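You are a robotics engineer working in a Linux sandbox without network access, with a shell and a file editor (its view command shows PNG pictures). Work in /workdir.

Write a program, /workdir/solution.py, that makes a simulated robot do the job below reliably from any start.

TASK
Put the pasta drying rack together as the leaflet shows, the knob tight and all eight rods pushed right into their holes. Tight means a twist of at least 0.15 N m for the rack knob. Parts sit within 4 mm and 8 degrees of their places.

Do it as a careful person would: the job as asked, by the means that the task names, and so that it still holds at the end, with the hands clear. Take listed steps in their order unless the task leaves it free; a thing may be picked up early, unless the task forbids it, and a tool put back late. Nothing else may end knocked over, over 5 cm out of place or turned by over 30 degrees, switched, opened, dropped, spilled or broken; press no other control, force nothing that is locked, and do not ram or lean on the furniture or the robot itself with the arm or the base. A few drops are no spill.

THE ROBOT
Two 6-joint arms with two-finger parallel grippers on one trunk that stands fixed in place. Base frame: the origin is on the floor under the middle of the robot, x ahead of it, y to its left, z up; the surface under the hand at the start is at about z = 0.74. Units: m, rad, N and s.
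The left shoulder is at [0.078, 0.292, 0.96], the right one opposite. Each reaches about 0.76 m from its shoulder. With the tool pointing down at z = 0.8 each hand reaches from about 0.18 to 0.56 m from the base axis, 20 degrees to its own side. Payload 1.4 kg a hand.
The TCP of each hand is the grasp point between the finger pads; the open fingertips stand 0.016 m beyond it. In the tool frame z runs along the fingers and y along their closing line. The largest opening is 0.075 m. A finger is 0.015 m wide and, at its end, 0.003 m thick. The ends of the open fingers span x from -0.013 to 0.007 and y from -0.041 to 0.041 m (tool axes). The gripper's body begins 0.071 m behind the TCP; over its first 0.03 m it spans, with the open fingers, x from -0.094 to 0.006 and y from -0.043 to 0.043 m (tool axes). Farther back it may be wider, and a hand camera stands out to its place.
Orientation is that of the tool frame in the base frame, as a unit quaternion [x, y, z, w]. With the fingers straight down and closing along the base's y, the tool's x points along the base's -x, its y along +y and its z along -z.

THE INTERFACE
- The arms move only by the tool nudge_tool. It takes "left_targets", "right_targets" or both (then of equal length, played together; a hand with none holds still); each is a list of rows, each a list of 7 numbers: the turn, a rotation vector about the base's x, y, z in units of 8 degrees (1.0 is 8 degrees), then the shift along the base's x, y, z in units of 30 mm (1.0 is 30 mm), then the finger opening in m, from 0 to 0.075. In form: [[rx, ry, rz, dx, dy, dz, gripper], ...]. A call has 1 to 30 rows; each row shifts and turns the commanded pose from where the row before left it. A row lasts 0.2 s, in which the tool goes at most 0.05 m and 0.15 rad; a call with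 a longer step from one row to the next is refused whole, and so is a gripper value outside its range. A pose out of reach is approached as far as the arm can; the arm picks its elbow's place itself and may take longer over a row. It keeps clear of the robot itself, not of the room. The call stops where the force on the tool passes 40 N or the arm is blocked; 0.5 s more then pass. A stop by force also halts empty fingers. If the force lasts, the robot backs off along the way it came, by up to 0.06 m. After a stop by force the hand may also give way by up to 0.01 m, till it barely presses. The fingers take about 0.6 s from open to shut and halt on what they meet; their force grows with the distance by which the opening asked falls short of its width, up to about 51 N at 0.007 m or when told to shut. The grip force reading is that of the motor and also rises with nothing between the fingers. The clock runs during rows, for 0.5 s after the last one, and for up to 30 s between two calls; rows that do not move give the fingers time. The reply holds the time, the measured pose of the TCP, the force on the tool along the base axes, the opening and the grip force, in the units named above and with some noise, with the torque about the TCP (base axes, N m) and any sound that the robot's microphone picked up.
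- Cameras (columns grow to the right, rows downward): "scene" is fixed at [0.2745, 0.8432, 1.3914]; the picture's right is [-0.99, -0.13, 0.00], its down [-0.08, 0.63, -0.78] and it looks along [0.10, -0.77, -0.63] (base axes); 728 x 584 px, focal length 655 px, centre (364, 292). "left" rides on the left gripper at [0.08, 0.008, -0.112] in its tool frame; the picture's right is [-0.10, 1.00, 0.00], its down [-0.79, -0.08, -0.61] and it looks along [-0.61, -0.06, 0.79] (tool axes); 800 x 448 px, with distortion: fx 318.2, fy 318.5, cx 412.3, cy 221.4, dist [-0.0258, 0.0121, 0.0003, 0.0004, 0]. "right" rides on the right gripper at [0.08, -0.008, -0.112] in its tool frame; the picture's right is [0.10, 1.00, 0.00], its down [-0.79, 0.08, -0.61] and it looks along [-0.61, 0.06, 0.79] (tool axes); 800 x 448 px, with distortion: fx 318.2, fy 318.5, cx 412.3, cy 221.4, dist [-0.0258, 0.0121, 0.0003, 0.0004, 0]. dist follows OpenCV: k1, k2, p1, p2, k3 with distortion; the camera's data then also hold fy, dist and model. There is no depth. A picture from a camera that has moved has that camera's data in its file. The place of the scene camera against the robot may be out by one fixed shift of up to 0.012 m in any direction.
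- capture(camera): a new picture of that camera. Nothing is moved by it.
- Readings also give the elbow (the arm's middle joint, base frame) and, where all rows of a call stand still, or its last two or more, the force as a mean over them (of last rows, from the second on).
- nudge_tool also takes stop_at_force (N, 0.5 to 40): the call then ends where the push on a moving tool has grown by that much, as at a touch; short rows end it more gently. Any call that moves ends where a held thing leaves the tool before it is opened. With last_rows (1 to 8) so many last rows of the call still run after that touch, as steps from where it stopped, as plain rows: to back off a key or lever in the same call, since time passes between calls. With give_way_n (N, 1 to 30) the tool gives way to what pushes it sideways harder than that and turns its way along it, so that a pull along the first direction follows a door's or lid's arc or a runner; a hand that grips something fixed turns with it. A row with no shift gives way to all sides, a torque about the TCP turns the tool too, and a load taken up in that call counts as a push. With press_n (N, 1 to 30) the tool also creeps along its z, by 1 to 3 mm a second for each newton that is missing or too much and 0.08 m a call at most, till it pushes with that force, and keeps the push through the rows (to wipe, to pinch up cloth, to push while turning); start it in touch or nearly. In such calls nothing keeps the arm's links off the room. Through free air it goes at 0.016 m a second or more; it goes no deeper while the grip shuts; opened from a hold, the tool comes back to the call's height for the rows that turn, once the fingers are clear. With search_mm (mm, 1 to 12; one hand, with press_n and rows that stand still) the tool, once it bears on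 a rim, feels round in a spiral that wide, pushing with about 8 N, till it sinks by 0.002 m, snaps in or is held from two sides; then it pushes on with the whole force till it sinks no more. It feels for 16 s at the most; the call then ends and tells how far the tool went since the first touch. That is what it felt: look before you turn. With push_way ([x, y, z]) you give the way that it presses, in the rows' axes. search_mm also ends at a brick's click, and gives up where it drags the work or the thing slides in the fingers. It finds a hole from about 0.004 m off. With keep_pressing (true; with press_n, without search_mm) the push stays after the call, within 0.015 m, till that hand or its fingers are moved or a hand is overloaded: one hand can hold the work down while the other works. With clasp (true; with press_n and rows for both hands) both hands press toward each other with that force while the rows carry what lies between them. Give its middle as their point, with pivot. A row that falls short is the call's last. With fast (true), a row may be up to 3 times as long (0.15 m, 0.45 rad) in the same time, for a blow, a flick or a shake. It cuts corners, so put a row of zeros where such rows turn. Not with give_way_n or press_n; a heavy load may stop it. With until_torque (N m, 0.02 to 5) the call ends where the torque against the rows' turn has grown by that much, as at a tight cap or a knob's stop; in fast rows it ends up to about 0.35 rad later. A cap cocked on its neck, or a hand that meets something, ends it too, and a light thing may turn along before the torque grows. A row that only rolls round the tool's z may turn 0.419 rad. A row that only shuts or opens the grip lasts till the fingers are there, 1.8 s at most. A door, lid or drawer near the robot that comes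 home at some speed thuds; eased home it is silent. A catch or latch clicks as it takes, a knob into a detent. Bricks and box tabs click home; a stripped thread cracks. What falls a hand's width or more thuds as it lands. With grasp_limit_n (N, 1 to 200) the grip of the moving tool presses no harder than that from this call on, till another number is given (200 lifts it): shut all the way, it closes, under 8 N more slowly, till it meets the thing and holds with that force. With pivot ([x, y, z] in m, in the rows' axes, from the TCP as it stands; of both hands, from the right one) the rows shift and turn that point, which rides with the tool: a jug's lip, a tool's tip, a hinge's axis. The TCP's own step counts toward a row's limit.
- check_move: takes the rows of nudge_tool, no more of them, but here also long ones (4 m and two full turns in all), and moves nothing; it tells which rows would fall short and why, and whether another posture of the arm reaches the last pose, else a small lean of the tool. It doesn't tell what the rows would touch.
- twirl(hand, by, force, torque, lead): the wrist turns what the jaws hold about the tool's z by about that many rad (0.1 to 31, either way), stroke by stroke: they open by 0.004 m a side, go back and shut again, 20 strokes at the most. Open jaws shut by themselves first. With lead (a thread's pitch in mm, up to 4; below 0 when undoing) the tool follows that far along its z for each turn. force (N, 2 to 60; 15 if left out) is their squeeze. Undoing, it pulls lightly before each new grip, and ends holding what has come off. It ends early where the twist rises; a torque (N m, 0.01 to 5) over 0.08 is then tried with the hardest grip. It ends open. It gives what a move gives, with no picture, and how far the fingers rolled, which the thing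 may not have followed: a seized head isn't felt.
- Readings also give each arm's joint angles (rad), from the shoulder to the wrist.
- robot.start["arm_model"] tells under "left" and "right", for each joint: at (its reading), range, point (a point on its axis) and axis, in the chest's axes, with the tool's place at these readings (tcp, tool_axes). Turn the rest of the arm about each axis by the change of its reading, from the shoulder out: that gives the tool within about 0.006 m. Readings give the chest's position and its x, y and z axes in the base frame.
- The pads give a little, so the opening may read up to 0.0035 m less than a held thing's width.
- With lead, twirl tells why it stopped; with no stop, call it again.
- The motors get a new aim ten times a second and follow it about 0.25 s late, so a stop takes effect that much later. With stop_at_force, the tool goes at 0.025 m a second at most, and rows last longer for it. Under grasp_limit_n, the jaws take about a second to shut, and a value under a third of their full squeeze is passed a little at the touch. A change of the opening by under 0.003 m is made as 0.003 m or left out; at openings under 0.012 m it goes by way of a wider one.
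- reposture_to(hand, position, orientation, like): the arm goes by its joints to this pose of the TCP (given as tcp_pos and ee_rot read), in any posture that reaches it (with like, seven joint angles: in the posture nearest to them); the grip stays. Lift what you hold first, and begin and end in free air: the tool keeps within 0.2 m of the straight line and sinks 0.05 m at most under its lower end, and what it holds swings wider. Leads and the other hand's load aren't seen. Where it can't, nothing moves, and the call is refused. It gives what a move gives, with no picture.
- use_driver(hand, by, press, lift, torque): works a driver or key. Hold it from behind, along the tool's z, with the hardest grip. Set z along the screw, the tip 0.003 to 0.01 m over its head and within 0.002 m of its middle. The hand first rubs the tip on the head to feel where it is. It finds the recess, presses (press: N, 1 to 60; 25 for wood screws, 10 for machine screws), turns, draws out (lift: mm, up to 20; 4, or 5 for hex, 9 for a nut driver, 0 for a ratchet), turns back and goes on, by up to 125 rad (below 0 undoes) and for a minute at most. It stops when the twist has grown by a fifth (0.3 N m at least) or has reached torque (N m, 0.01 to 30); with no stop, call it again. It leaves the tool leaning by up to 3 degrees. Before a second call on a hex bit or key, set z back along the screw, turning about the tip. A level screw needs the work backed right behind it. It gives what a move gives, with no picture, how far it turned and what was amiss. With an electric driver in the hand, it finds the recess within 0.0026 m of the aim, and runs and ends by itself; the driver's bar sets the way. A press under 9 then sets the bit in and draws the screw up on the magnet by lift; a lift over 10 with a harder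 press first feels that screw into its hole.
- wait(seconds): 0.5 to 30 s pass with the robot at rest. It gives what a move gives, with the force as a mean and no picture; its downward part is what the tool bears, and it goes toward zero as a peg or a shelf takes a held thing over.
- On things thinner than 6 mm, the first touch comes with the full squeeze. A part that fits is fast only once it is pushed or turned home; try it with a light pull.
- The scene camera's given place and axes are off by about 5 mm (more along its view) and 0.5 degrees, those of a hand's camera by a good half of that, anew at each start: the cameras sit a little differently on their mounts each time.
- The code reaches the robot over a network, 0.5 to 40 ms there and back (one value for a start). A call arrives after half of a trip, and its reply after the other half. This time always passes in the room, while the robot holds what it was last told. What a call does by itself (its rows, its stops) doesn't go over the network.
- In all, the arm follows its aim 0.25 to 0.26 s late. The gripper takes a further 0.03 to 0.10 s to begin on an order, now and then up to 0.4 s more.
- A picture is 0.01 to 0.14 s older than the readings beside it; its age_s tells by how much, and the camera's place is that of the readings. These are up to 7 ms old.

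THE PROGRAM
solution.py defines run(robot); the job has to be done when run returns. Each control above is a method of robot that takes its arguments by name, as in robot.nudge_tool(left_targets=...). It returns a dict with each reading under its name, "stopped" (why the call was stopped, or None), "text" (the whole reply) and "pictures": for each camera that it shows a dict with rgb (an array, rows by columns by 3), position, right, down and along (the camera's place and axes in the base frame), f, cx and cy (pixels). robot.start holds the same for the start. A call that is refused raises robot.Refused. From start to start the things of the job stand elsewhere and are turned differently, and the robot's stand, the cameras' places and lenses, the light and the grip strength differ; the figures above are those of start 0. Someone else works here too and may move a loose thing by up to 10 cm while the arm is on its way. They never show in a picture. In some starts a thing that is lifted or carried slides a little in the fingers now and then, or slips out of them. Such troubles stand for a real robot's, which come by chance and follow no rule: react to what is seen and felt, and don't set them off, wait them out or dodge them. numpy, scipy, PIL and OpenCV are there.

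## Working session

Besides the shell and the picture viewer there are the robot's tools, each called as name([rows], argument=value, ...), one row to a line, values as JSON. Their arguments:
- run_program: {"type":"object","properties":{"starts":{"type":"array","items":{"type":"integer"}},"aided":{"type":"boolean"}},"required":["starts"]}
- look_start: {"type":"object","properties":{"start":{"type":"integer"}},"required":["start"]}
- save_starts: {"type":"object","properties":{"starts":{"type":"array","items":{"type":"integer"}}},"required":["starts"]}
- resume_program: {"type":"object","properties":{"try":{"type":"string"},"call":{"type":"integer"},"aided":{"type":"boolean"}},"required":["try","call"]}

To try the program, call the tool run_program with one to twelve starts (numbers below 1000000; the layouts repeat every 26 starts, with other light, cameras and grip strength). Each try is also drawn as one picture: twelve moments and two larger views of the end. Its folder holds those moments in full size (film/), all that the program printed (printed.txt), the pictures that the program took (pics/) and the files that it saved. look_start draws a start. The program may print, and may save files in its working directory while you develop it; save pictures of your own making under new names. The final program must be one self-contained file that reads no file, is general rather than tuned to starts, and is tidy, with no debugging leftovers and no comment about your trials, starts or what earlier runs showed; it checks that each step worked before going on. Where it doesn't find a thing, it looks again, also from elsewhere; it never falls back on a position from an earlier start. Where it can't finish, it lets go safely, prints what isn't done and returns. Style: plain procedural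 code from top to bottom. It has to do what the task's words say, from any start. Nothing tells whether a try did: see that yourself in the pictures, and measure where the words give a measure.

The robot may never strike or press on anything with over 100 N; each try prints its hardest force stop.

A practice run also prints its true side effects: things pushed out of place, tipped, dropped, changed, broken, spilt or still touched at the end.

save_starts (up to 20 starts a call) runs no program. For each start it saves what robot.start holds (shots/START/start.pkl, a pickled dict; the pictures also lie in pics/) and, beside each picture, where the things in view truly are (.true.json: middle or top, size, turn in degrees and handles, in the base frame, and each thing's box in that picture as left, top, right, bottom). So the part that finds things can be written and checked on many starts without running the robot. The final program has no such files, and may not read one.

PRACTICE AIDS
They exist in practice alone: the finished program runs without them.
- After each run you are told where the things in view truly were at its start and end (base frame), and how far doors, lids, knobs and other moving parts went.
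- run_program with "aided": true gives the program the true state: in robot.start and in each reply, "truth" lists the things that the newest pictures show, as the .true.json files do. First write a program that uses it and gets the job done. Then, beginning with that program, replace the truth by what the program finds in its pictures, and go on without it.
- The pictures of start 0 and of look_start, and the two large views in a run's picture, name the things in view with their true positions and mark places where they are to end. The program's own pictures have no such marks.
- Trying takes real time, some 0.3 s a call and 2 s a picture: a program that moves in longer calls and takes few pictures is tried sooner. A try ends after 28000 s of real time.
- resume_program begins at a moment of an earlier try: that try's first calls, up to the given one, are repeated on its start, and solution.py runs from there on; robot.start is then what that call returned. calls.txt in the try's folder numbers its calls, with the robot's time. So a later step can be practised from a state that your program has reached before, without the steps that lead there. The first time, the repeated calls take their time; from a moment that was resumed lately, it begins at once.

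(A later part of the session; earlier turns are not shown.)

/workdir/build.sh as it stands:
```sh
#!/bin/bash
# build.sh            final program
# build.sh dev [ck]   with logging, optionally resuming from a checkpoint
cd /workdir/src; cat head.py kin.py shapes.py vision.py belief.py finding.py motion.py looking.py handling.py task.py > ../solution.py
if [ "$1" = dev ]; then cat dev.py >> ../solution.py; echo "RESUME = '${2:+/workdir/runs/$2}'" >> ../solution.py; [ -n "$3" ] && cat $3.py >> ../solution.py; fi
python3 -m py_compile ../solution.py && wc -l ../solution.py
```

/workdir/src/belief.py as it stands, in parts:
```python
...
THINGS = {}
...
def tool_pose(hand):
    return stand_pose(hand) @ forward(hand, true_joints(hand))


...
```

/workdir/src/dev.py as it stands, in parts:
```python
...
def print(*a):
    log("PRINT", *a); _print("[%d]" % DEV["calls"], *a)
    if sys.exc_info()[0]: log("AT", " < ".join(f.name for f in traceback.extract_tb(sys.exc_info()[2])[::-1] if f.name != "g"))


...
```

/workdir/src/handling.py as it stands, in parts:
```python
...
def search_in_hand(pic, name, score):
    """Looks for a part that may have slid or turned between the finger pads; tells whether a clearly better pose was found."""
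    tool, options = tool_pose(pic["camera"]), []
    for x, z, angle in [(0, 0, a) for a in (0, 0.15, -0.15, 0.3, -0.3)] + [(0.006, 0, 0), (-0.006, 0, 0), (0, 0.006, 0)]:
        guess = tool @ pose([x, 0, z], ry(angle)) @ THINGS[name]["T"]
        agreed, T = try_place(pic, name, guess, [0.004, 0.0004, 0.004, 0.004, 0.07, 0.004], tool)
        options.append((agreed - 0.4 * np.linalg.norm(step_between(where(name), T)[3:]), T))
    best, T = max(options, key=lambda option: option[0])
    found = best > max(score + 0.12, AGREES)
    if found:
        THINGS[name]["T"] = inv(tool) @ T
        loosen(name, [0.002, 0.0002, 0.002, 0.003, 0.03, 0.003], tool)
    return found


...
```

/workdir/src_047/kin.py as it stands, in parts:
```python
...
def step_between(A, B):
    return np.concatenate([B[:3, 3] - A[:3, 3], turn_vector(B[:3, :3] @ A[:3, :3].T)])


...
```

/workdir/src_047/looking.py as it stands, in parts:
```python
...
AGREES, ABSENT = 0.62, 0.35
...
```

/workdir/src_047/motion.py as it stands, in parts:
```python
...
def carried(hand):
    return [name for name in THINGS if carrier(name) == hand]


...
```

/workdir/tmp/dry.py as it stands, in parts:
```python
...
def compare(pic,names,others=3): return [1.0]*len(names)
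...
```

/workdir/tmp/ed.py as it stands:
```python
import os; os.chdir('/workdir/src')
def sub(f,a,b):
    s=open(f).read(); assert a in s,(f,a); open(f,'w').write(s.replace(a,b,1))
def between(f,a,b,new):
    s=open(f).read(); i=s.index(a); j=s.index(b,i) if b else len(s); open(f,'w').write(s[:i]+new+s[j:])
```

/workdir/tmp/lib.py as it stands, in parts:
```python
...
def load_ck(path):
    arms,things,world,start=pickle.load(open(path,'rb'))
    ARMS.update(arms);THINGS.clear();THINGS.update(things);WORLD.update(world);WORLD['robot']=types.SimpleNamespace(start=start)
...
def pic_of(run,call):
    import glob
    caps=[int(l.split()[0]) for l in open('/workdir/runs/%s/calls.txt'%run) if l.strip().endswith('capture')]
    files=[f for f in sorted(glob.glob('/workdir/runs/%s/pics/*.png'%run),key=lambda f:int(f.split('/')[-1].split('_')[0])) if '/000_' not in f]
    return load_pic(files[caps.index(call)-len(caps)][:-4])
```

```bash
cd /workdir; cp -r src src_049; cd src; python3 - <<'E'
exec(open('../tmp/ed.py').read())
sub('handling.py','''    tool, options = tool_pose(pic["camera"]), []
    for x, z, angle in [(0, 0, a) for a in (0, 0.15, -0.15, 0.3, -0.3)] + [(0.006, 0, 0), (-0.006, 0, 0), (0, 0.006, 0)]:
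''','''    tool, options = tool_pose(pic["camera"]), []
    angles = (0, 0.15, -0.15, 0.3, -0.3) + (0.47, -0.47, 0.65, -0.65) * int(score < ABSENT)
    for x, z, angle in [(0, 0, a) for a in angles] + [(0.006, 0, 0), (-0.006, 0, 0), (0, 0.006, 0)]:
''')
sub('handling.py','''[3:]), T))
    best, T = max(options, key=lambda option: option[0])
    found = best > max(score + 0.12, AGREES)
''','''[3:]), agreed, T))
    best, agreed, T = max(options, key=lambda option: option[0])
    found = best > score + 0.12 and agreed > AGREES
''')
E
cd ..; cat > tmp/pv2.py <<'E'
exec(open('/workdir/tmp/lib.py').read())
for run,call in [('049_start139',604),('049_start139',610),('049_start139',614),('048_start116',422),('048_start116',423),('048_start117',434),('046_start9',114),('046_start9',117),('047_start35',207),('049_start135',251),('049_start119',517),('048_start28',438)]:
    load_ck('/workdir/runs/%s/ck/%03d_m.pkl'%(run,call))
    pic=pic_of(run,call); hand=pic['camera']; name=carried(hand)[0]
    s=compare(pic,[name])[0]; b=THINGS[name]['T']
    f=search_in_hand(pic,name,s); s2=compare(pic,[name])[0]
    d=step_between(b,THINGS[name]['T'])
    print(run,call,name,'%.2f'%s,f,'%.2f'%s2,(1e3*d[:3]).round(1),np.degrees(d[3:]).round(1))
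E
OMP_NUM_THREADS=1 python3 tmp/pv2.py; ./build.sh dev 049_start139/ck/601.pkl; ls runs/049_start139/ck | grep -v _m | tail -8; sed -n 599,604p runs/049_start139/calls.txt
```

```text
049_start139 604 drying rod 1 0.25 True 0.60 [12.2  0.1 17.2] [ 0.  35.1  0. ]
049_start139 610 drying rod 1 0.21 True 0.86 [10.5  0.3 14.9] [-0.  33.7 -0. ]
049_start139 614 drying rod 1 0.17 True 0.86 [10.6  0.3 14.7] [-0.  33.7 -0. ]
048_start116 422 drying rod 3 0.23 True 0.78 [ 7.3  0.1 10.2] [-0.  25.3 -0.1]
048_start116 423 drying rod 3 0.26 True 0.79 [ 7.2  0.2 10.2] [-0.1 25.2 -0.1]
048_start117 434 drying rod 8 0.19 True 0.72 [4.5 0.9 7.3] [ 0.  19.1  0.1]
046_start9 114 rack post 0.85 False 0.85 [-0.   0.1 -0.2] [ 0. -0. -0.]
046_start9 117 rack post 0.41 False 0.85 [-0.   0.8 -0.2] [ 0.  -0.1  0. ]
047_start35 207 red hub 0.33 True 0.95 [1.5 0.  2.1] [ 0.  -4.3 -0.1]
049_start135 251 green hub 0.30 True 0.93 [2.3 0.1 2.6] [-0.1 -3.  -0.1]
049_start119 517 drying rod 3 0.37 True 0.83 [1.5 0.1 4.2] [-0.   7.8 -0.1]
048_start28 438 drying rod 2 0.31 True 0.82 [ 5.1 -0.5 10.1] [ 0.  16.7 -0. ]
2869 ../solution.py
571.pkl
583.pkl
592.pkl
601.pkl
644.pkl
653.pkl
681.pkl
689.pkl
599 881.2 s nudge_tool
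600 882.5 s nudge_tool
601 882.6 s capture
602 882.7 s capture
603 887.1 s nudge_tool
604 887.2 s capture
```

resume_program(try="049_start139", call=601)

```text
start 139: the program ran to its end; ended at 938 s after 36 calls; force stops 0; side effects: none; picture: runs/050_start139/film.png
truly, at the start (base frame, m): lower foot bar middle [0.37, -0.069, 0.754], turned 95.0 degrees; upper foot bar middle [0.5, -0.058, 0.754], turned -81.0 degrees; rack post middle [0.462, 0.11, 0.753], turned -91.0 degrees; red hub middle [0.395, -0.318, 0.752], turned -85.0 degrees; white spacer middle [0.703, -0.057, 0.757], turned 160.0 degrees; green hub middle [0.626, -0.214, 0.752], turned -157.0 degrees; drying rod middle [0.468, 0.246, 0.759], turned -70.0 degrees; drying rod middle [0.507, 0.26, 0.759], turned -70.0 degrees; drying rod middle [0.548, 0.274, 0.759], turned -70.0 degrees; drying rod middle [0.587, 0.288, 0.759], turned -70.0 degrees; drying rod middle [0.409, -0.513, 0.759], turned -56.0 degrees; drying rod middle [0.444, -0.489, 0.759], turned -56.0 degrees; drying rod middle [0.48, -0.465, 0.759], turned -56.0 degrees; drying rod middle [0.514, -0.442, 0.759], turned -56.0 degrees; rack knob middle [0.644, -0.321, 0.756], turned 136.0 degrees; rod rest middle [0.527, 0.267, 0.75], turned -70.0 degrees
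truly, at the end (base frame, m): lower foot bar middle [0.414, -0.014, 0.754], turned 137.0 degrees; upper foot bar middle [0.414, -0.014, 0.754], turned -133.0 degrees; rack post middle [0.414, -0.014, 0.876], turned -44.0 degrees; red hub middle [0.414, -0.014, 0.93], turned 46.0 degrees; white spacer middle [0.414, -0.014, 0.959], turned -44.0 degrees; green hub middle [0.414, -0.014, 0.988], turned -89.0 degrees; drying rod middle [0.356, -0.07, 0.926], turned 44.0 degrees; drying rod middle [0.471, -0.071, 0.926], turned 135.0 degrees; drying rod middle [0.494, -0.016, 0.984], turned 178.0 degrees; drying rod middle [0.414, 0.067, 0.985], turned -90.0 degrees; drying rod middle [0.468, 0.047, 0.926], turned -131.0 degrees; drying rod middle [0.354, 0.041, 0.926], turned -42.0 degrees; drying rod middle [0.333, -0.018, 0.984], turned 4.0 degrees; drying rod middle [0.413, -0.095, 0.985], turned 89.0 degrees; rack knob middle [0.414, -0.014, 1.016], turned -143.0 degrees; rod rest middle [0.458, -0.479, 0.75], turned -57.0 degrees
[636] The rack is together, its knob tight and its eight rods home.
```

```bash
cd /workdir; cut -c1-200 runs/050_start139/log.txt | head -50; ./build.sh; python3 - <<'E'
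import ast,re
s=open('/workdir/solution.py').read(); t=ast.parse(s)
names=set()
for n in t.body:
    if isinstance(n,ast.FunctionDef): names.add(n.name)
    elif isinstance(n,ast.Assign):
        for x in ast.walk(n):
            if isinstance(x,ast.Name) and isinstance(x.ctx,ast.Store): names.add(x.id)
    elif isinstance(n,(ast.Import,ast.ImportFrom)):
        for a in n.names: names.add(a.asname or a.name)
for n in sorted(names):
    if len(re.findall(r'\b'+n+r'\b',s))<2: print('unused',n)
print('longest line',max(map(len,s.split('\n'))))
print([l for l in s.split('\n') if '#' in l and not l.startswith('# ---')])
print([l.strip() for l in s.split('\n') if 'print(' in l or 'open(' in l or 'truth' in l])
E
python3 -m pyflakes solution.py 2>&1 | head
```

```text
[601 0s|0] STEP
[602 0s|1]   see scene LO 0.98/0.1 UP 0.97/0.1 PO 0.67/0.1 RE 0.96/0.1 GR 0.87/0.2 KN 0.90/0.1 r2 0.61/0.2 r3 0.91/0.2 r4 0.86/0.1 r6 0.54/0.1 r7 0.83/0.1 r8 0.86/0.2 | 
[602 0s|1]   see scene  | 
[602 0s|1] PUSH_PAIR
[603 887s|6]   move left miss [ 1.3 -0.4 -0.5] F[-0.4, 1.4, -0.7] M0.01 w8.4 | r1 [ -1.   -1.8 -24.7]
[604 887s|8]   see left r1 0.20/0.0 GR 0.64/1.2 PO 0.82/0.9 r8 0.72/1.0 r7 0.55/0.5 | r1 [ -0.9  -1.3 -24.3]
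[604 887s|8]   search_in_hand (True, '[-9.7  0.2 33.1] [  0.  -34.2   0.1]')
[604 887s|9]   see left r1 0.71/6.4 GR 0.69/0.1 PO 0.80/0.0 r8 0.72/0.1 r7 0.55/0.1 | 
[605 887s|11]   see left r1 0.66/0.0 GR 0.70/0.5 PO 0.79/0.4 LO 0.77/0.6 UP 0.77/0.6 r8 0.55/0.1 r7 0.55/0.7 | 
[605 887s|11]   search_in_hand (True, '[-10.1   0.1  33.7] [  0.3 -34.2   0.2]')
[605 887s|12]   see left r1 0.65/6.2 GR 0.69/0.1 PO 0.79/0.1 LO 0.77/0.1 UP 0.77/0.1 r8 0.56/0.1 r7 0.56/0.1 r6 0.80/0.6 | 
[605 887s|12]   sight_tip r1 0.79 [-51.1 -10.9 -34.1]
[606 895s|19]   move right miss [ 1.4 -2.2  3.1] F[2.5, 0.9, 0.3] M-0.03 w8.5 | r5 [  3.5   2.2 -27.2]
[607 895s|22]   see right r5 0.91/0.2 GR 0.87/0.9 PO 0.81/0.5 r4 0.62/0.8 r3 0.70/1.0 r2 0.89/4.3 | r5 [  3.6   5.1 -26.7]
[608 895s|23]   see right r5 0.87/0.2 GR 0.84/0.0 PO 0.81/0.1 LO 0.95/0.3 UP 0.95/0.3 r4 0.61/0.1 r3 0.69/0.1 r2 0.91/0.2 | r5 [  3.7   5.2 -26.8]
[608 895s|23]   sight_tip r5 0.95 [  4.3   5.1 -27.7]
[609 901s|29]   move left miss [-1.1 -0.2  2.2] F[2.5, -0.7, 0.9] M0.05 w8.4 right miss [-0.  -1.   0.4] F[1.3, 1.0, 1.6] M0.03 w8.5 | r1 [ 1.8  1.7 -6.8] r5 [ 0.6 -0.  -8. ]
[610 901s|31]   see left r1 0.39/0.0 GR 0.96/0.3 PO 0.79/0.3 LO 0.85/0.3 UP 0.97/0.3 r8 0.85/0.6 r7 0.68/0.7 KN 0.84/0.5 | r1 [ 1.5  0.9 -6.8] r5 [ 0.6 -0.2 -7.9]
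[610 901s|31]   search_in_hand (True, '[-10.3   0.1  33.9] [  0.3 -34.2   0.2]')
[610 901s|31]   see left r1 0.89/0.3 GR 0.80/0.3 PO 0.79/0.2 LO 0.85/0.1 UP 0.97/0.1 r8 0.84/0.3 r7 0.68/0.1 KN 0.85/0.2 | r1 [-10.5  -1.7  -7.4] r5 [ 0.7 -0.2 -8.1]
[610 901s|31]   sight_tip r1 0.97 [-10.   -1.8  -7.9]
[611 901s|33]   see right r5 0.89/0.2 GR 0.85/0.8 PO 0.83/0.6 LO 0.97/0.6 UP 0.96/0.6 r4 0.60/0.4 r3 0.85/0.6 r6 0.22/1.0 | r1 [-9.9 -1.8 -8.3] r5 [ 0.7 -0.5 -7.5]
[611 901s|34]   sight_tip r5 0.97 [ 0.7 -0.4 -8.2]
[612 903s|35]   move left miss [ 1.   1.3 -1.2] F[1.3, -0.6, -0.4] M0.04 w8.4 right miss [-0.4  0.1  0.6] F[1.8, -0.1, 0.8] M0.02 w8.5 | r1 [-1.  -0.7 -7. ] r5 [ 0.6 -0.4 -5. ]
[613 904s|36]   move left miss [-0.7  1.4 -0.4] F[-1.2, -0.4, -1.8] M-0.01 w8.4 right miss [-0.3  0.7  0.1] F[2.1, 1.0, 0.8] M0.02 w8.5 | r1 [-0.6  0.5 -6.4] r5 [ 0.7 -0.5 -4.9]
[614 904s|38]   see left r1 0.88/0.3 GR 0.93/0.6 PO 0.79/0.4 UP 0.91/0.3 r8 0.79/0.3 r7 0.72/0.3 KN 0.82/0.3 | r1 [-0.5  0.4 -5.7] r5 [ 0.9 -0.5 -5.2]
[614 904s|38]   sight_tip r1 0.93 [-0.   0.4 -6.5]
[615 904s|39]   see right r5 0.88/0.0 GR 0.80/0.3 PO 0.80/0.1 LO 0.98/0.2 UP 0.96/0.2 r4 0.63/0.4 r3 0.83/0.3 r6 0.12/0.4 | r1 [ 0.1  0.4 -6.7] r5 [ 0.9 -0.4 -4.9]
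[615 904s|40]   sight_tip r5 0.98 [ 0.8 -0.3 -5.6]
[616 906s|42]   move left miss [-0.4  0.1  0.2] F[-1.2, -0.3, -2.1] M0.06 w8.4 right miss [-0.2 -0.1  0.7] F[2.6, 0.7, 1.1] M-0.02 w8.5 | r1 [ 0.2  0.4 -6.2] r5 [ 0.7  0.1 -5.5]
[617 907s|43]   move left miss [ 1.  -0.   0.3] F[1.6, 0.1, -0.2] M0.01 w8.4 right miss [-0.  -0.3 -0.6] F[2.6, 0.5, 1.0] M0.00 w8.5 | r1 [ 0.4 -1.3 -5.2] r5 [-1.  -0.2 -5.5]
[618 908s|45]   move left miss [0.6 1.1 0.1] F[3.7, 0.8, 0.3] M-0.04 w8.4 right miss [ 0.9 -0.9 -0.2] F[-1.3, -2.3, 0.1] M0.00 w8.5 | r1 [ 0.5 -1.   2.9] r5 [0.2 1.3 3.1]
[619 910s|49]   move left miss [ 0.6  0.6 -0.2] F[0.8, 1.2, 2.0] M-0.02 w8.4 right miss [ 0.7 -3.5  0.1] F[-2.1, -3.0, 0.1] M0.05 w8.5 | r1 [ 0.  -1.   9.5] r5 [0.4 1.5 6.5]
[620 911s|52]   move left miss [ 0.9  0.2 -0.1] F[0.2, 1.2, -0.6] M0.02 w8.4 right miss [ 1.2 -0.5  0.9] F[-1.3, -3.8, 0.0] M-0.01 w8.5 | r1 [-0.1 -0.9 10.3] r5 [1.  1.2 7. ]
[621 912s|55]   move left miss [-0.7 -5.2 -0.1] F[0.2, 1.8, -0.8] M-0.01 w8.4 right miss [0.7 8.4 0.2] F[-0.2, -2.6, -0.4] M0.09 w8.5 | r1 [ 0.7  1.5 16.6] r5 [ 2.6 -0.9 16.6]
[622 913s|58]   move left miss [ 1.4 -0.2  0.2] F[2.7, 6.5, 0.5] M-0.02 w8.4 right miss [2.3 0.1 1.8] F[-1.0, -7.0, 1.9] M0.08 w8.5 | r1 [ 0.8 -2.5 17.8] r5 [ 3.1  2.7 17.8]
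[623 914s|60]   move left miss [ 1.9  0.7 -0.1] F[0.8, 9.7, 0.9] M-0.04 w8.4 right miss [ 2.3 -0.9 -0.3] F[2.2, -8.3, 3.2] M0.02 w8.5 | r1 [ 0.3 -3.1 18.1] r5 [ 0.5  3.4 17.9]
[624 915s|63]   move left miss [ 2.3  0.6 -0.2] F[-2.6, 9.8, -0.1] M0.01 w8.4 right miss [ 2.7 -1.2 -0.3] F[2.2, -10.0, 0.7] M0.04 w8.5 | r1 [ 0.1 -3.4 18.5] r5 [ 0.3  3.8 17.8]
[625 916s|66]   move left miss [1.7 0.7 0.4] F[-1.0, 3.4, -0.5] M-0.01 w8.4 right miss [ 1.8 -2.  -0. ] F[2.6, -2.1, 1.3] M-0.03 w8.5 | r1 [ 1.  -2.2 18.9] r5 [ 0.3  2.3 16.8]
[628 919s|70]   see left r1 0.87/1.2 RE 0.89/0.9 GR 0.88/1.1 PO 0.77/0.8 r8 0.83/0.5 r7 0.68/1.1 KN 0.88/1.1 | 
[629 919s|72]   see right r5 0.80/1.0 RE 0.87/0.3 GR 0.89/0.7 PO 0.80/0.4 KN 0.90/0.3 r4 0.63/0.6 r3 0.85/0.7 | 
[629 919s|72]   check_rods r4 18.9 off 3.8 | r8 18.7 off 4.6 | r3 17.7 off 4.2 | r7 19.4 off 4.3 | r2 18.2 off 3.6 | r6 18.3 off 2.4 | r1 18.9 off 3.6 | r5 18.8 off 3.0
[629 919s|72] STEP
[630 919s|73]   see scene LO 0.93/0.3 UP 0.96/0.3 PO 0.79/0.3 RE 0.92/0.3 GR 0.88/0.7 KN 0.90/0.3 r1 0.83/0.6 r2 0.88/0.5 r3 0.91/0.3 r4 0.86/0.3 r5 0.83/0.6 r6 0.70/1.1 r7 0.80/0.3 r8 0.81/0.3 | 
[630 919s|73]   see scene  | 
[630 919s|73] INSPECT
[633 927s|81]   see left r1 0.75/2.0 r2 0.53/1.1 r4 0.87/2.9 r5 0.93/1.0 r6 0.83/1.3 r7 0.83/1.3 r8 0.64/3.1 RE 0.80/0.8 GR 0.86/0.9 PO 0.84/0.9 KN 0.92/0.8 SP 0.82/0.8 | 
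[636 935s|89]   see right r1 0.78/0.9 r2 0.93/3.3 r3 0.90/2.2 r4 0.82/0.4 r5 0.86/0.8 r6 0.86/3.1 r7 0.94/2.3 r8 0.92/1.9 RE 0.96/0.7 GR 0.94/0.8 PO 0.83/0.7 KN 0.96/0.7 SP 0.84/0.6 | 
[636 935s|89]   check_rods r4 18.7 off 4.5 | r8 21.9 off 5.7 | r3 18.2 off 4.1 | r7 18.3 off 4.8 | r2 17.5 off 4.6 | r6 18.6 off 5.1 | r1 17.7 off 3.5 | r5 18.9 off 2.9
[636 935s|89] PRINT The rack is together, its knob tight and its eight rods home.
2700 ../solution.py
unused BACKLASH
unused FLEX
unused PLAY
unused doubt_between
longest line 157
[]
['print("While putting things down:", trouble)', 'print("Not done:", "; ".join(left) or "the last look over the rack")', 'print("Setback:", trouble)', 'print("The rack is together, its knob tight and its eight rods home.")', 'print("While standing back:", trouble)']
python3.13: No module named pyflakes
```

```bash
cd /workdir; sed -n 185,461p src/belief.py
```

```text
    P[SLOT[name], :] = A @ P[SLOT[name], :]
    P[:, SLOT[name]] = P[:, SLOT[name]] @ A.T


def forget(name):
    """A part is no longer where it was, and neither is anything that sat on it."""
    for child in [child for child in known() if THINGS[child]["parent"] == name]:
        forget(child)
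    del THINGS[name]
    WORLD["rack"] = [part for part in WORLD["rack"] if part != name]
    WORLD["holes"] = {hole: rod for hole, rod in WORLD["holes"].items() if rod != name}
    WORLD["home"] = WORLD["home"] & set(WORLD["holes"])
    WORLD["tight"] = WORLD["tight"] and name != KNOB


def snapshot():
    return {hand: ARMS[hand]["errors"] for hand in SIDE}, {name: thing["T"] for name, thing in THINGS.items()}


def restore(saved, change=np.zeros(SIZE)):
    for hand, errors in saved[0].items():
        ARMS[hand]["errors"] = errors + change[SLOT[hand]]
    for name, T in saved[1].items():
        THINGS[name]["T"] = moved(T, change[SLOT[name]])


def note_joints(hand, q):
    """Takes in new joint readings; the part of the arm's error that follows no rule fades as the joints move."""
    arm, P = ARMS[hand], WORLD["P"]
    step = q - arm["q"]
    arm["way"] = np.clip(arm["way"] + step / 0.003, -1, 1)
    arm["q"] = q
    keep = np.exp(-np.abs(step).sum() / 1.2)
    index = np.arange(SIZE)[SLOT[hand]][SLACK]
    arm["errors"] = arm["errors"].copy()
    arm["errors"][SLACK] *= keep
    P[index, :] *= keep
    P[:, index] *= keep
    P[index, index] += (1 - keep ** 2) * SLACK_SIZE ** 2


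def develop(pic, camera):
    """Adds the smoothed picture and its colour maps; colours are judged against the table's, as this camera sees it."""
    pic = dict(pic, camera=camera)
    tint = tints(pic["rgb"])
    C = camera_state(pic)[0]
    grid = np.array([(x, y, TABLE) for x in np.arange(0.38, 0.64, 0.01) for y in np.arange(-0.5, 0.5, 0.01)])
    P = apply(inv(C), grid)
    uv = project(pic, P)
    seen = in_frame(pic, P, uv)
    solids, balls = screens(pic, C, [])
    seen[seen] = ~(behind_solids(P[seen], solids, 0.004) | behind_balls(P[seen], balls))
    if seen.sum() > 150:
        values = lookup(tint, uv[seen][None])[0]
        values = values[values[:, 0] < np.percentile(values[:, 0], 30) + 0.05]
        WORLD["table tint"].setdefault(camera, []).append(np.median(values, 0))
    known = WORLD["table tint"].get(camera, [np.array([-0.2, 0.0, 4.5])])
    pic["smooth"] = cv2.GaussianBlur(pic["rgb"].astype(np.float32), (0, 0), 0.6)
    pic["maps"] = colour_maps(tint - np.median(known, 0))
    return pic


def screens(pic, C, names):
    """The convex bodies and balls, in the camera's frame, that can hide things: the robot and the named parts."""
    solids, balls = [TRUNK_SOLID[None] @ C], []
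    for hand in SIDE:
        solids.append(gripper_solids(round(ARMS[hand]["width"], 3)) @ inv(tool_pose(hand)) @ C)
        if hand != pic["camera"]:
            centres, radii = arm_balls(hand, [true_joints(hand)], 0.0)
            radii = radii + (pic["camera"] == "scene") * np.where(radii > 0.04, 0.035, 0.012)
            balls.append(np.column_stack([apply(inv(C), centres[0]), radii])[FINGER_BALLS:])
    solids += [SHAPES[name]["solids"] @ inv(where(name)) @ C for name in names]
    return np.vstack(solids), np.vstack(balls)


def view_of(pic, names):
    """The visible edge samples of the named things, as they are believed to lie."""
    C = camera_state(pic)[0]
    solids, balls = screens(pic, C, [])
    poses = {name: inv(C) @ where(name) for name in THINGS if name in SHAPES}
    bodies = {name: SHAPES[name]["solids"] @ inv(T) for name, T in poses.items()}
    found = {}
    for name in names:
        sight = unit(poses[name][:3, 3])
        near = [bodies[n] for n, T in poses.items() if n != name and np.linalg.norm(np.cross(T[:3, 3], sight)) < 0.28]
        S = edge_samples(pic, SHAPES[name], poses[name], np.vstack([solids] + near), balls)
        if S["weight"].sum() > 5:
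            found[name] = S
    return found


def relative_state(pic, names):
    """The things' poses in the camera's frame, and their own twists for each figure of the filter."""
    C, K = camera_state(pic)
    states = [state(name) for name in names]
    return [inv(C) @ T for T, _ in states], np.vstack([adjoint(inv(T)) @ (J - K) for T, J in states])


def picture_doubt(pic, name, T):
    """What one picture cannot tell of a thing's pose T in the camera's frame, however many edges it shows."""
    sight = T[:3, 3] @ T[:3, :3] * (0.03 if carrier(name) == pic["camera"] else 0.012 if name == KNOB else 0.004)
    return block_diag(np.eye(3) * (7e-4 * max(T[2, 3], 0.15)) ** 2 + np.outer(sight, sight), np.eye(3) * 0.002 ** 2)


def fit_picture(pic, names):
    """Bends the belief until the named things' edges lie on the picture's.

    Returns how well each thing agrees (0 to 1) and the covariance that would follow."""
    saved, P = snapshot(), WORLD["P"]
    change, shrink = np.zeros(SIZE), 1.0
    names = list(view_of(pic, names))
    if not names:
        return {}, P
    count = len(names)
    poses, A = relative_state(pic, names)
    floor = block_diag(*[picture_doubt(pic, name, T) for name, T in zip(names, poses)])
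    first = A @ P @ A.T
    own = np.zeros(6 * count)
    for _ in range(9):
        views = view_of(pic, names)
        poses, A = relative_state(pic, names)
        prior = A @ P @ A.T + floor
        start = A @ change + own
        twist = own.copy()
        widest = 0.0
        for i, name in enumerate(names):
            if name in views:
                S, k = views[name], slice(6 * i, 6 * i + 6)
                J = edge_rows(pic, S, poses[i])[1]
                S["spread"] = np.clip(shrink * np.minimum(1.5 * np.sqrt(np.abs(((J @ first[k, k]) * J).sum(1))) + 1, 24), 0.8, None)
                widest = max(widest, S["spread"].max())
                find_edges(pic, SHAPES[name]["colour"], S, int(2 * S["spread"].max() + 2))
        for _ in range(3):
            H, pull = np.zeros((6 * count, 6 * count)), np.zeros(6 * count)
            for i, name in enumerate(names):
                if name in views:
                    S, k = views[name], slice(6 * i, 6 * i + 6)
                    now, S["J"] = edge_rows(pic, S, moved(poses[i], twist[k]))
                    gap, S["trust"] = match_edges(S, now, S["spread"])
                    w = S["trust"] * S["weight"] / S["spread"] ** 2 * np.where(S["rim"], 1, np.minimum(1, 2 / S["spread"]))
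                    H[k, k], pull[k] = S["J"].T @ (S["J"] * w[:, None]), S["J"].T @ (w * gap)
            gain = np.linalg.inv(np.eye(6 * count) + H @ prior)
            force = gain @ (pull + H @ (start + twist - own))
            twist = prior @ force - start + own
        change, own = P @ A.T @ force, floor @ force
        restore(saved, change)
        if widest < 0.81:
            break
        shrink *= 0.6
    AP = A @ P
    after = P - AP.T @ gain @ H @ AP
    return {name: agreement(S) for name, S in views.items()}, (after + after.T) / 2


def agreement(S):
    """The share of a thing's edges that were found, with an eye on the direction in which the fewest were."""
    found = np.minimum(1, S["trust"] / np.where(S["rim"], 0.45, 0.3))
    weight = S["weight"] * np.where(S["rim"], 1, 0.5)
    n = S["normal"]
    spare = 1.5 * np.eye(2)
    least = eigh(n.T @ (n * (weight * found)[:, None]) + 0.7 * spare, n.T @ (n * weight[:, None]) + spare, eigvals_only=True)[0]
    return float(np.sqrt(max(least, 0) * (weight @ found) / weight.sum()))


def measure(pic, names, need=0.62):
    """Updates the belief from the things that the picture agrees with, and returns each one's agreement.

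    One that does not agree at first is tried again by itself, once the others have set the camera right."""
    saved, scores = snapshot(), {}
    while names:
        now, P = fit_picture(pic, names)
        scores.update(now)
        names = [name for name in now if now[name] >= need]
        if len(names) == len(now):
            WORLD["P"] = P
            break
        restore(saved)
    for name in [name for name in scores if names and name not in names]:
        saved = snapshot()
        now, P = fit_picture(pic, [name])
        scores[name] = now.get(name, 0.0)
        if scores[name] >= need:
            WORLD["P"] = P
        else:
            restore(saved)
    return scores


def take_in(A, miss, doubt):
    """Updates the belief from a plain measurement: A times the filter's figures lies off by miss."""
    P = WORLD["P"]
    gain = np.linalg.solve(A @ P @ A.T + np.diag(np.square(doubt)), A @ P).T
    restore(snapshot(), gain @ miss)
    P = P - gain @ A @ P
    WORLD["P"] = (P + P.T) / 2


def measure_arc(pic, name, centre, axis, inside, outside):
    """Updates the belief from the upper half of a circle, as wide as a rod, that parts two of the picture's maps on a thing."""
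    (T,), A = relative_state(pic, [name])
    side, angles = unit(np.cross(axis, UP)), np.linspace(-1.75, 1.75, 21)[:, None]
    spokes = np.cos(angles) * np.cross(side, axis) + np.sin(angles) * side
    inner, outer = (project(pic, apply(T @ inv(where(name)), centre + radius * spokes)) for radius in (0.0041, 0.0059))
    shifts = np.mgrid[-7:7.1:0.25, -7:7.1:0.25].reshape(2, -1).T
    merit = (lookup(inside, inner + shifts[:, None]) * lookup(outside, outer + shifts[:, None])).mean(1)
    if merit.max() > 0.17:
        weights = np.maximum(merit - 0.75 * merit.max(), 0)
        spread, ways = eigh(np.cov(shifts.T, aweights=weights, bias=True))
        X = np.tile(apply(inv(where(name)), centre + 0.003 * spokes[10]), (2, 1))
        J = edge_rows(pic, {"X": X, "uv": project(pic, apply(T, X)), "normal": ways.T}, T)[1]
        take_in(J @ A, np.average(shifts, 0, weights) @ ways, np.sqrt(spread + (0.15 / merit.max()) ** 2))


def aim_camera(pic, names):
    """Turns a hand camera's believed pose until the named parts lie on patches of their colours."""
    C, J = camera_state(pic)
    A = adjoint(inv(C)) @ J
    spread, centre = A @ WORLD["P"] @ A.T, np.zeros(6)
    solids, balls = screens(pic, C, [])
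    points = {}
    for name in names:
        P = apply(inv(C) @ where(name), SHAPES[name]["balls"][:, :3])
        P = P[in_frame(pic, P, project(pic, P), -30) & ~behind_solids(P, solids, 0.004) & ~behind_balls(P, balls)]
        if len(P):
            points[name] = P
    if len(points) < 2:
        return
    inverse, chance = np.linalg.inv(spread), np.random.default_rng(0)
    for blur, count in ((5, 4000), (3, 1500), (2, 1000), (1.5, 1000)):
        twists = chance.multivariate_normal(centre, spread, count)
        turns = Rotation.from_rotvec(twists[:, 3:]).as_matrix()
        soft = {colour: cv2.GaussianBlur(pic["maps"][colour], (0, 0), blur) for colour in {SHAPES[n]["colour"] for n in points}}
        merit = -0.03 * ((twists @ inverse) * twists).sum(1)
        for name, P in points.items():
            P = (P - twists[:, None, :3]) @ turns
            uv = project(pic, P)
            merit += np.where(in_frame(pic, P, uv, 0), lookup(soft[SHAPES[name]["colour"]], uv), 0.3).mean(1)
        best = twists[np.argsort(-merit)[:30]]
        centre, spread = best[:8].mean(0), np.cov(best.T) + 0.05 * spread
    take_in(A[3:], centre[3:] + np.cross(unit(np.vstack(list(points.values())).mean(0)), centre[:3]) / 0.5, [0.012, 0.012, 0.03])


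def doubt_between(name, other, point):
    """The covariance, in the base's axes, of where a point and the turn of one thing lie against another."""
    J = state(name)[1] - (state(other)[1] if other else 0)
    A = adjoint(pose(-np.asarray(point))) @ J
    return A @ WORLD["P"] @ A.T


# ---------------------------------------------------------------- the robot's body

TRUNK_BOXES = [(pose([0.05, 0, 0.83]), np.array([0.125, 0.44, 0.032])), (pose([-0.03, 0, 1.3]), np.array([0.04, 0.04, 0.5])),
               (pose([0.06, 0.3, 0.92]), np.array([0.05, 0.055, 0.08])), (pose([0.06, -0.3, 0.92]), np.array([0.05, 0.055, 0.08]))]
TRUNK_SOLID = solid([(x, y, z) for x in (-0.075, 0.18) for y in (-0.445, 0.445) for z in (0.79, 0.862)])
FINGER = np.array([(-0.002, 0.002, 0.013, 0.003), (0.003, 0.002, 0.012, 0.003), (0.002, 0.003, 0.003, 0.004), (-0.01, 0.003, 0.002, 0.004),
                   (0.001, 0.005, -0.012, 0.006), (-0.018, 0.005, -0.012, 0.006), (-0.002, 0.009, -0.032, 0.01), (-0.028, 0.009, -0.032, 0.01),
                   (-0.007, 0.015, -0.057, 0.015), (-0.033, 0.015, -0.057, 0.015), (-0.058, 0.015, -0.06, 0.015)])
FINGER_BALLS, NO_BALLS = 2 * len(FINGER), np.zeros((0, 4))
PALM = np.array([(x, y, -0.085, 0.019) for x in (-0.011, -0.044, -0.077) for y in (-0.027, 0, 0.027)]
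                + [(-0.044, 0, -0.125, 0.036), (-0.044, 0, -0.166, 0.038), (0.0, 0, -0.125, 0.011), (0.02, 0, -0.122, 0.011),
                   (0.04, 0, -0.12, 0.011), (0.06, 0, -0.118, 0.011), (0.082, 0, -0.115, 0.023)])


def hand_balls(width):
    return np.vstack([FINGER * [1, s, 1, 1] + [0, s * width / 2, 0, 0] for s in (-1, 1)] + [PALM])


def arm_balls(hand, Q, width, extra=NO_BALLS):
    """Balls that cover the arm, and extra ones in the tool frame, for each row of joint angles: centres and radii."""
    local = np.vstack([hand_balls(width), extra])
    points, axes, T = chain(hand, Q)
    bulge, (shoulder, elbow, wrist, knuckle) = SIDE[hand] * axes[:, 4], points[:, 1:5].swapaxes(0, 1)
    links = [knuckle + 0.055 * bulge, (wrist + knuckle) / 2 + 0.04 * bulge, wrist]
    links += [elbow + (wrist - elbow) * f for f in (0.8, 0.6, 0.4, 0.2, 0)] + [shoulder + (elbow - shoulder) * f for f in (0.8, 0.6, 0.4)]
    centres = np.concatenate([local[:, :3] @ T[:, :3, :3].swapaxes(1, 2) + T[:, None, :3, 3], np.stack(links, 1)], 1)
    radii = np.concatenate([local[:, 3], [0.038, 0.036, 0.042, 0.04, 0.042, 0.045, 0.055, 0.055, 0.048, 0.04, 0.038]])
    return apply(stand_pose(hand), centres), radii
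```

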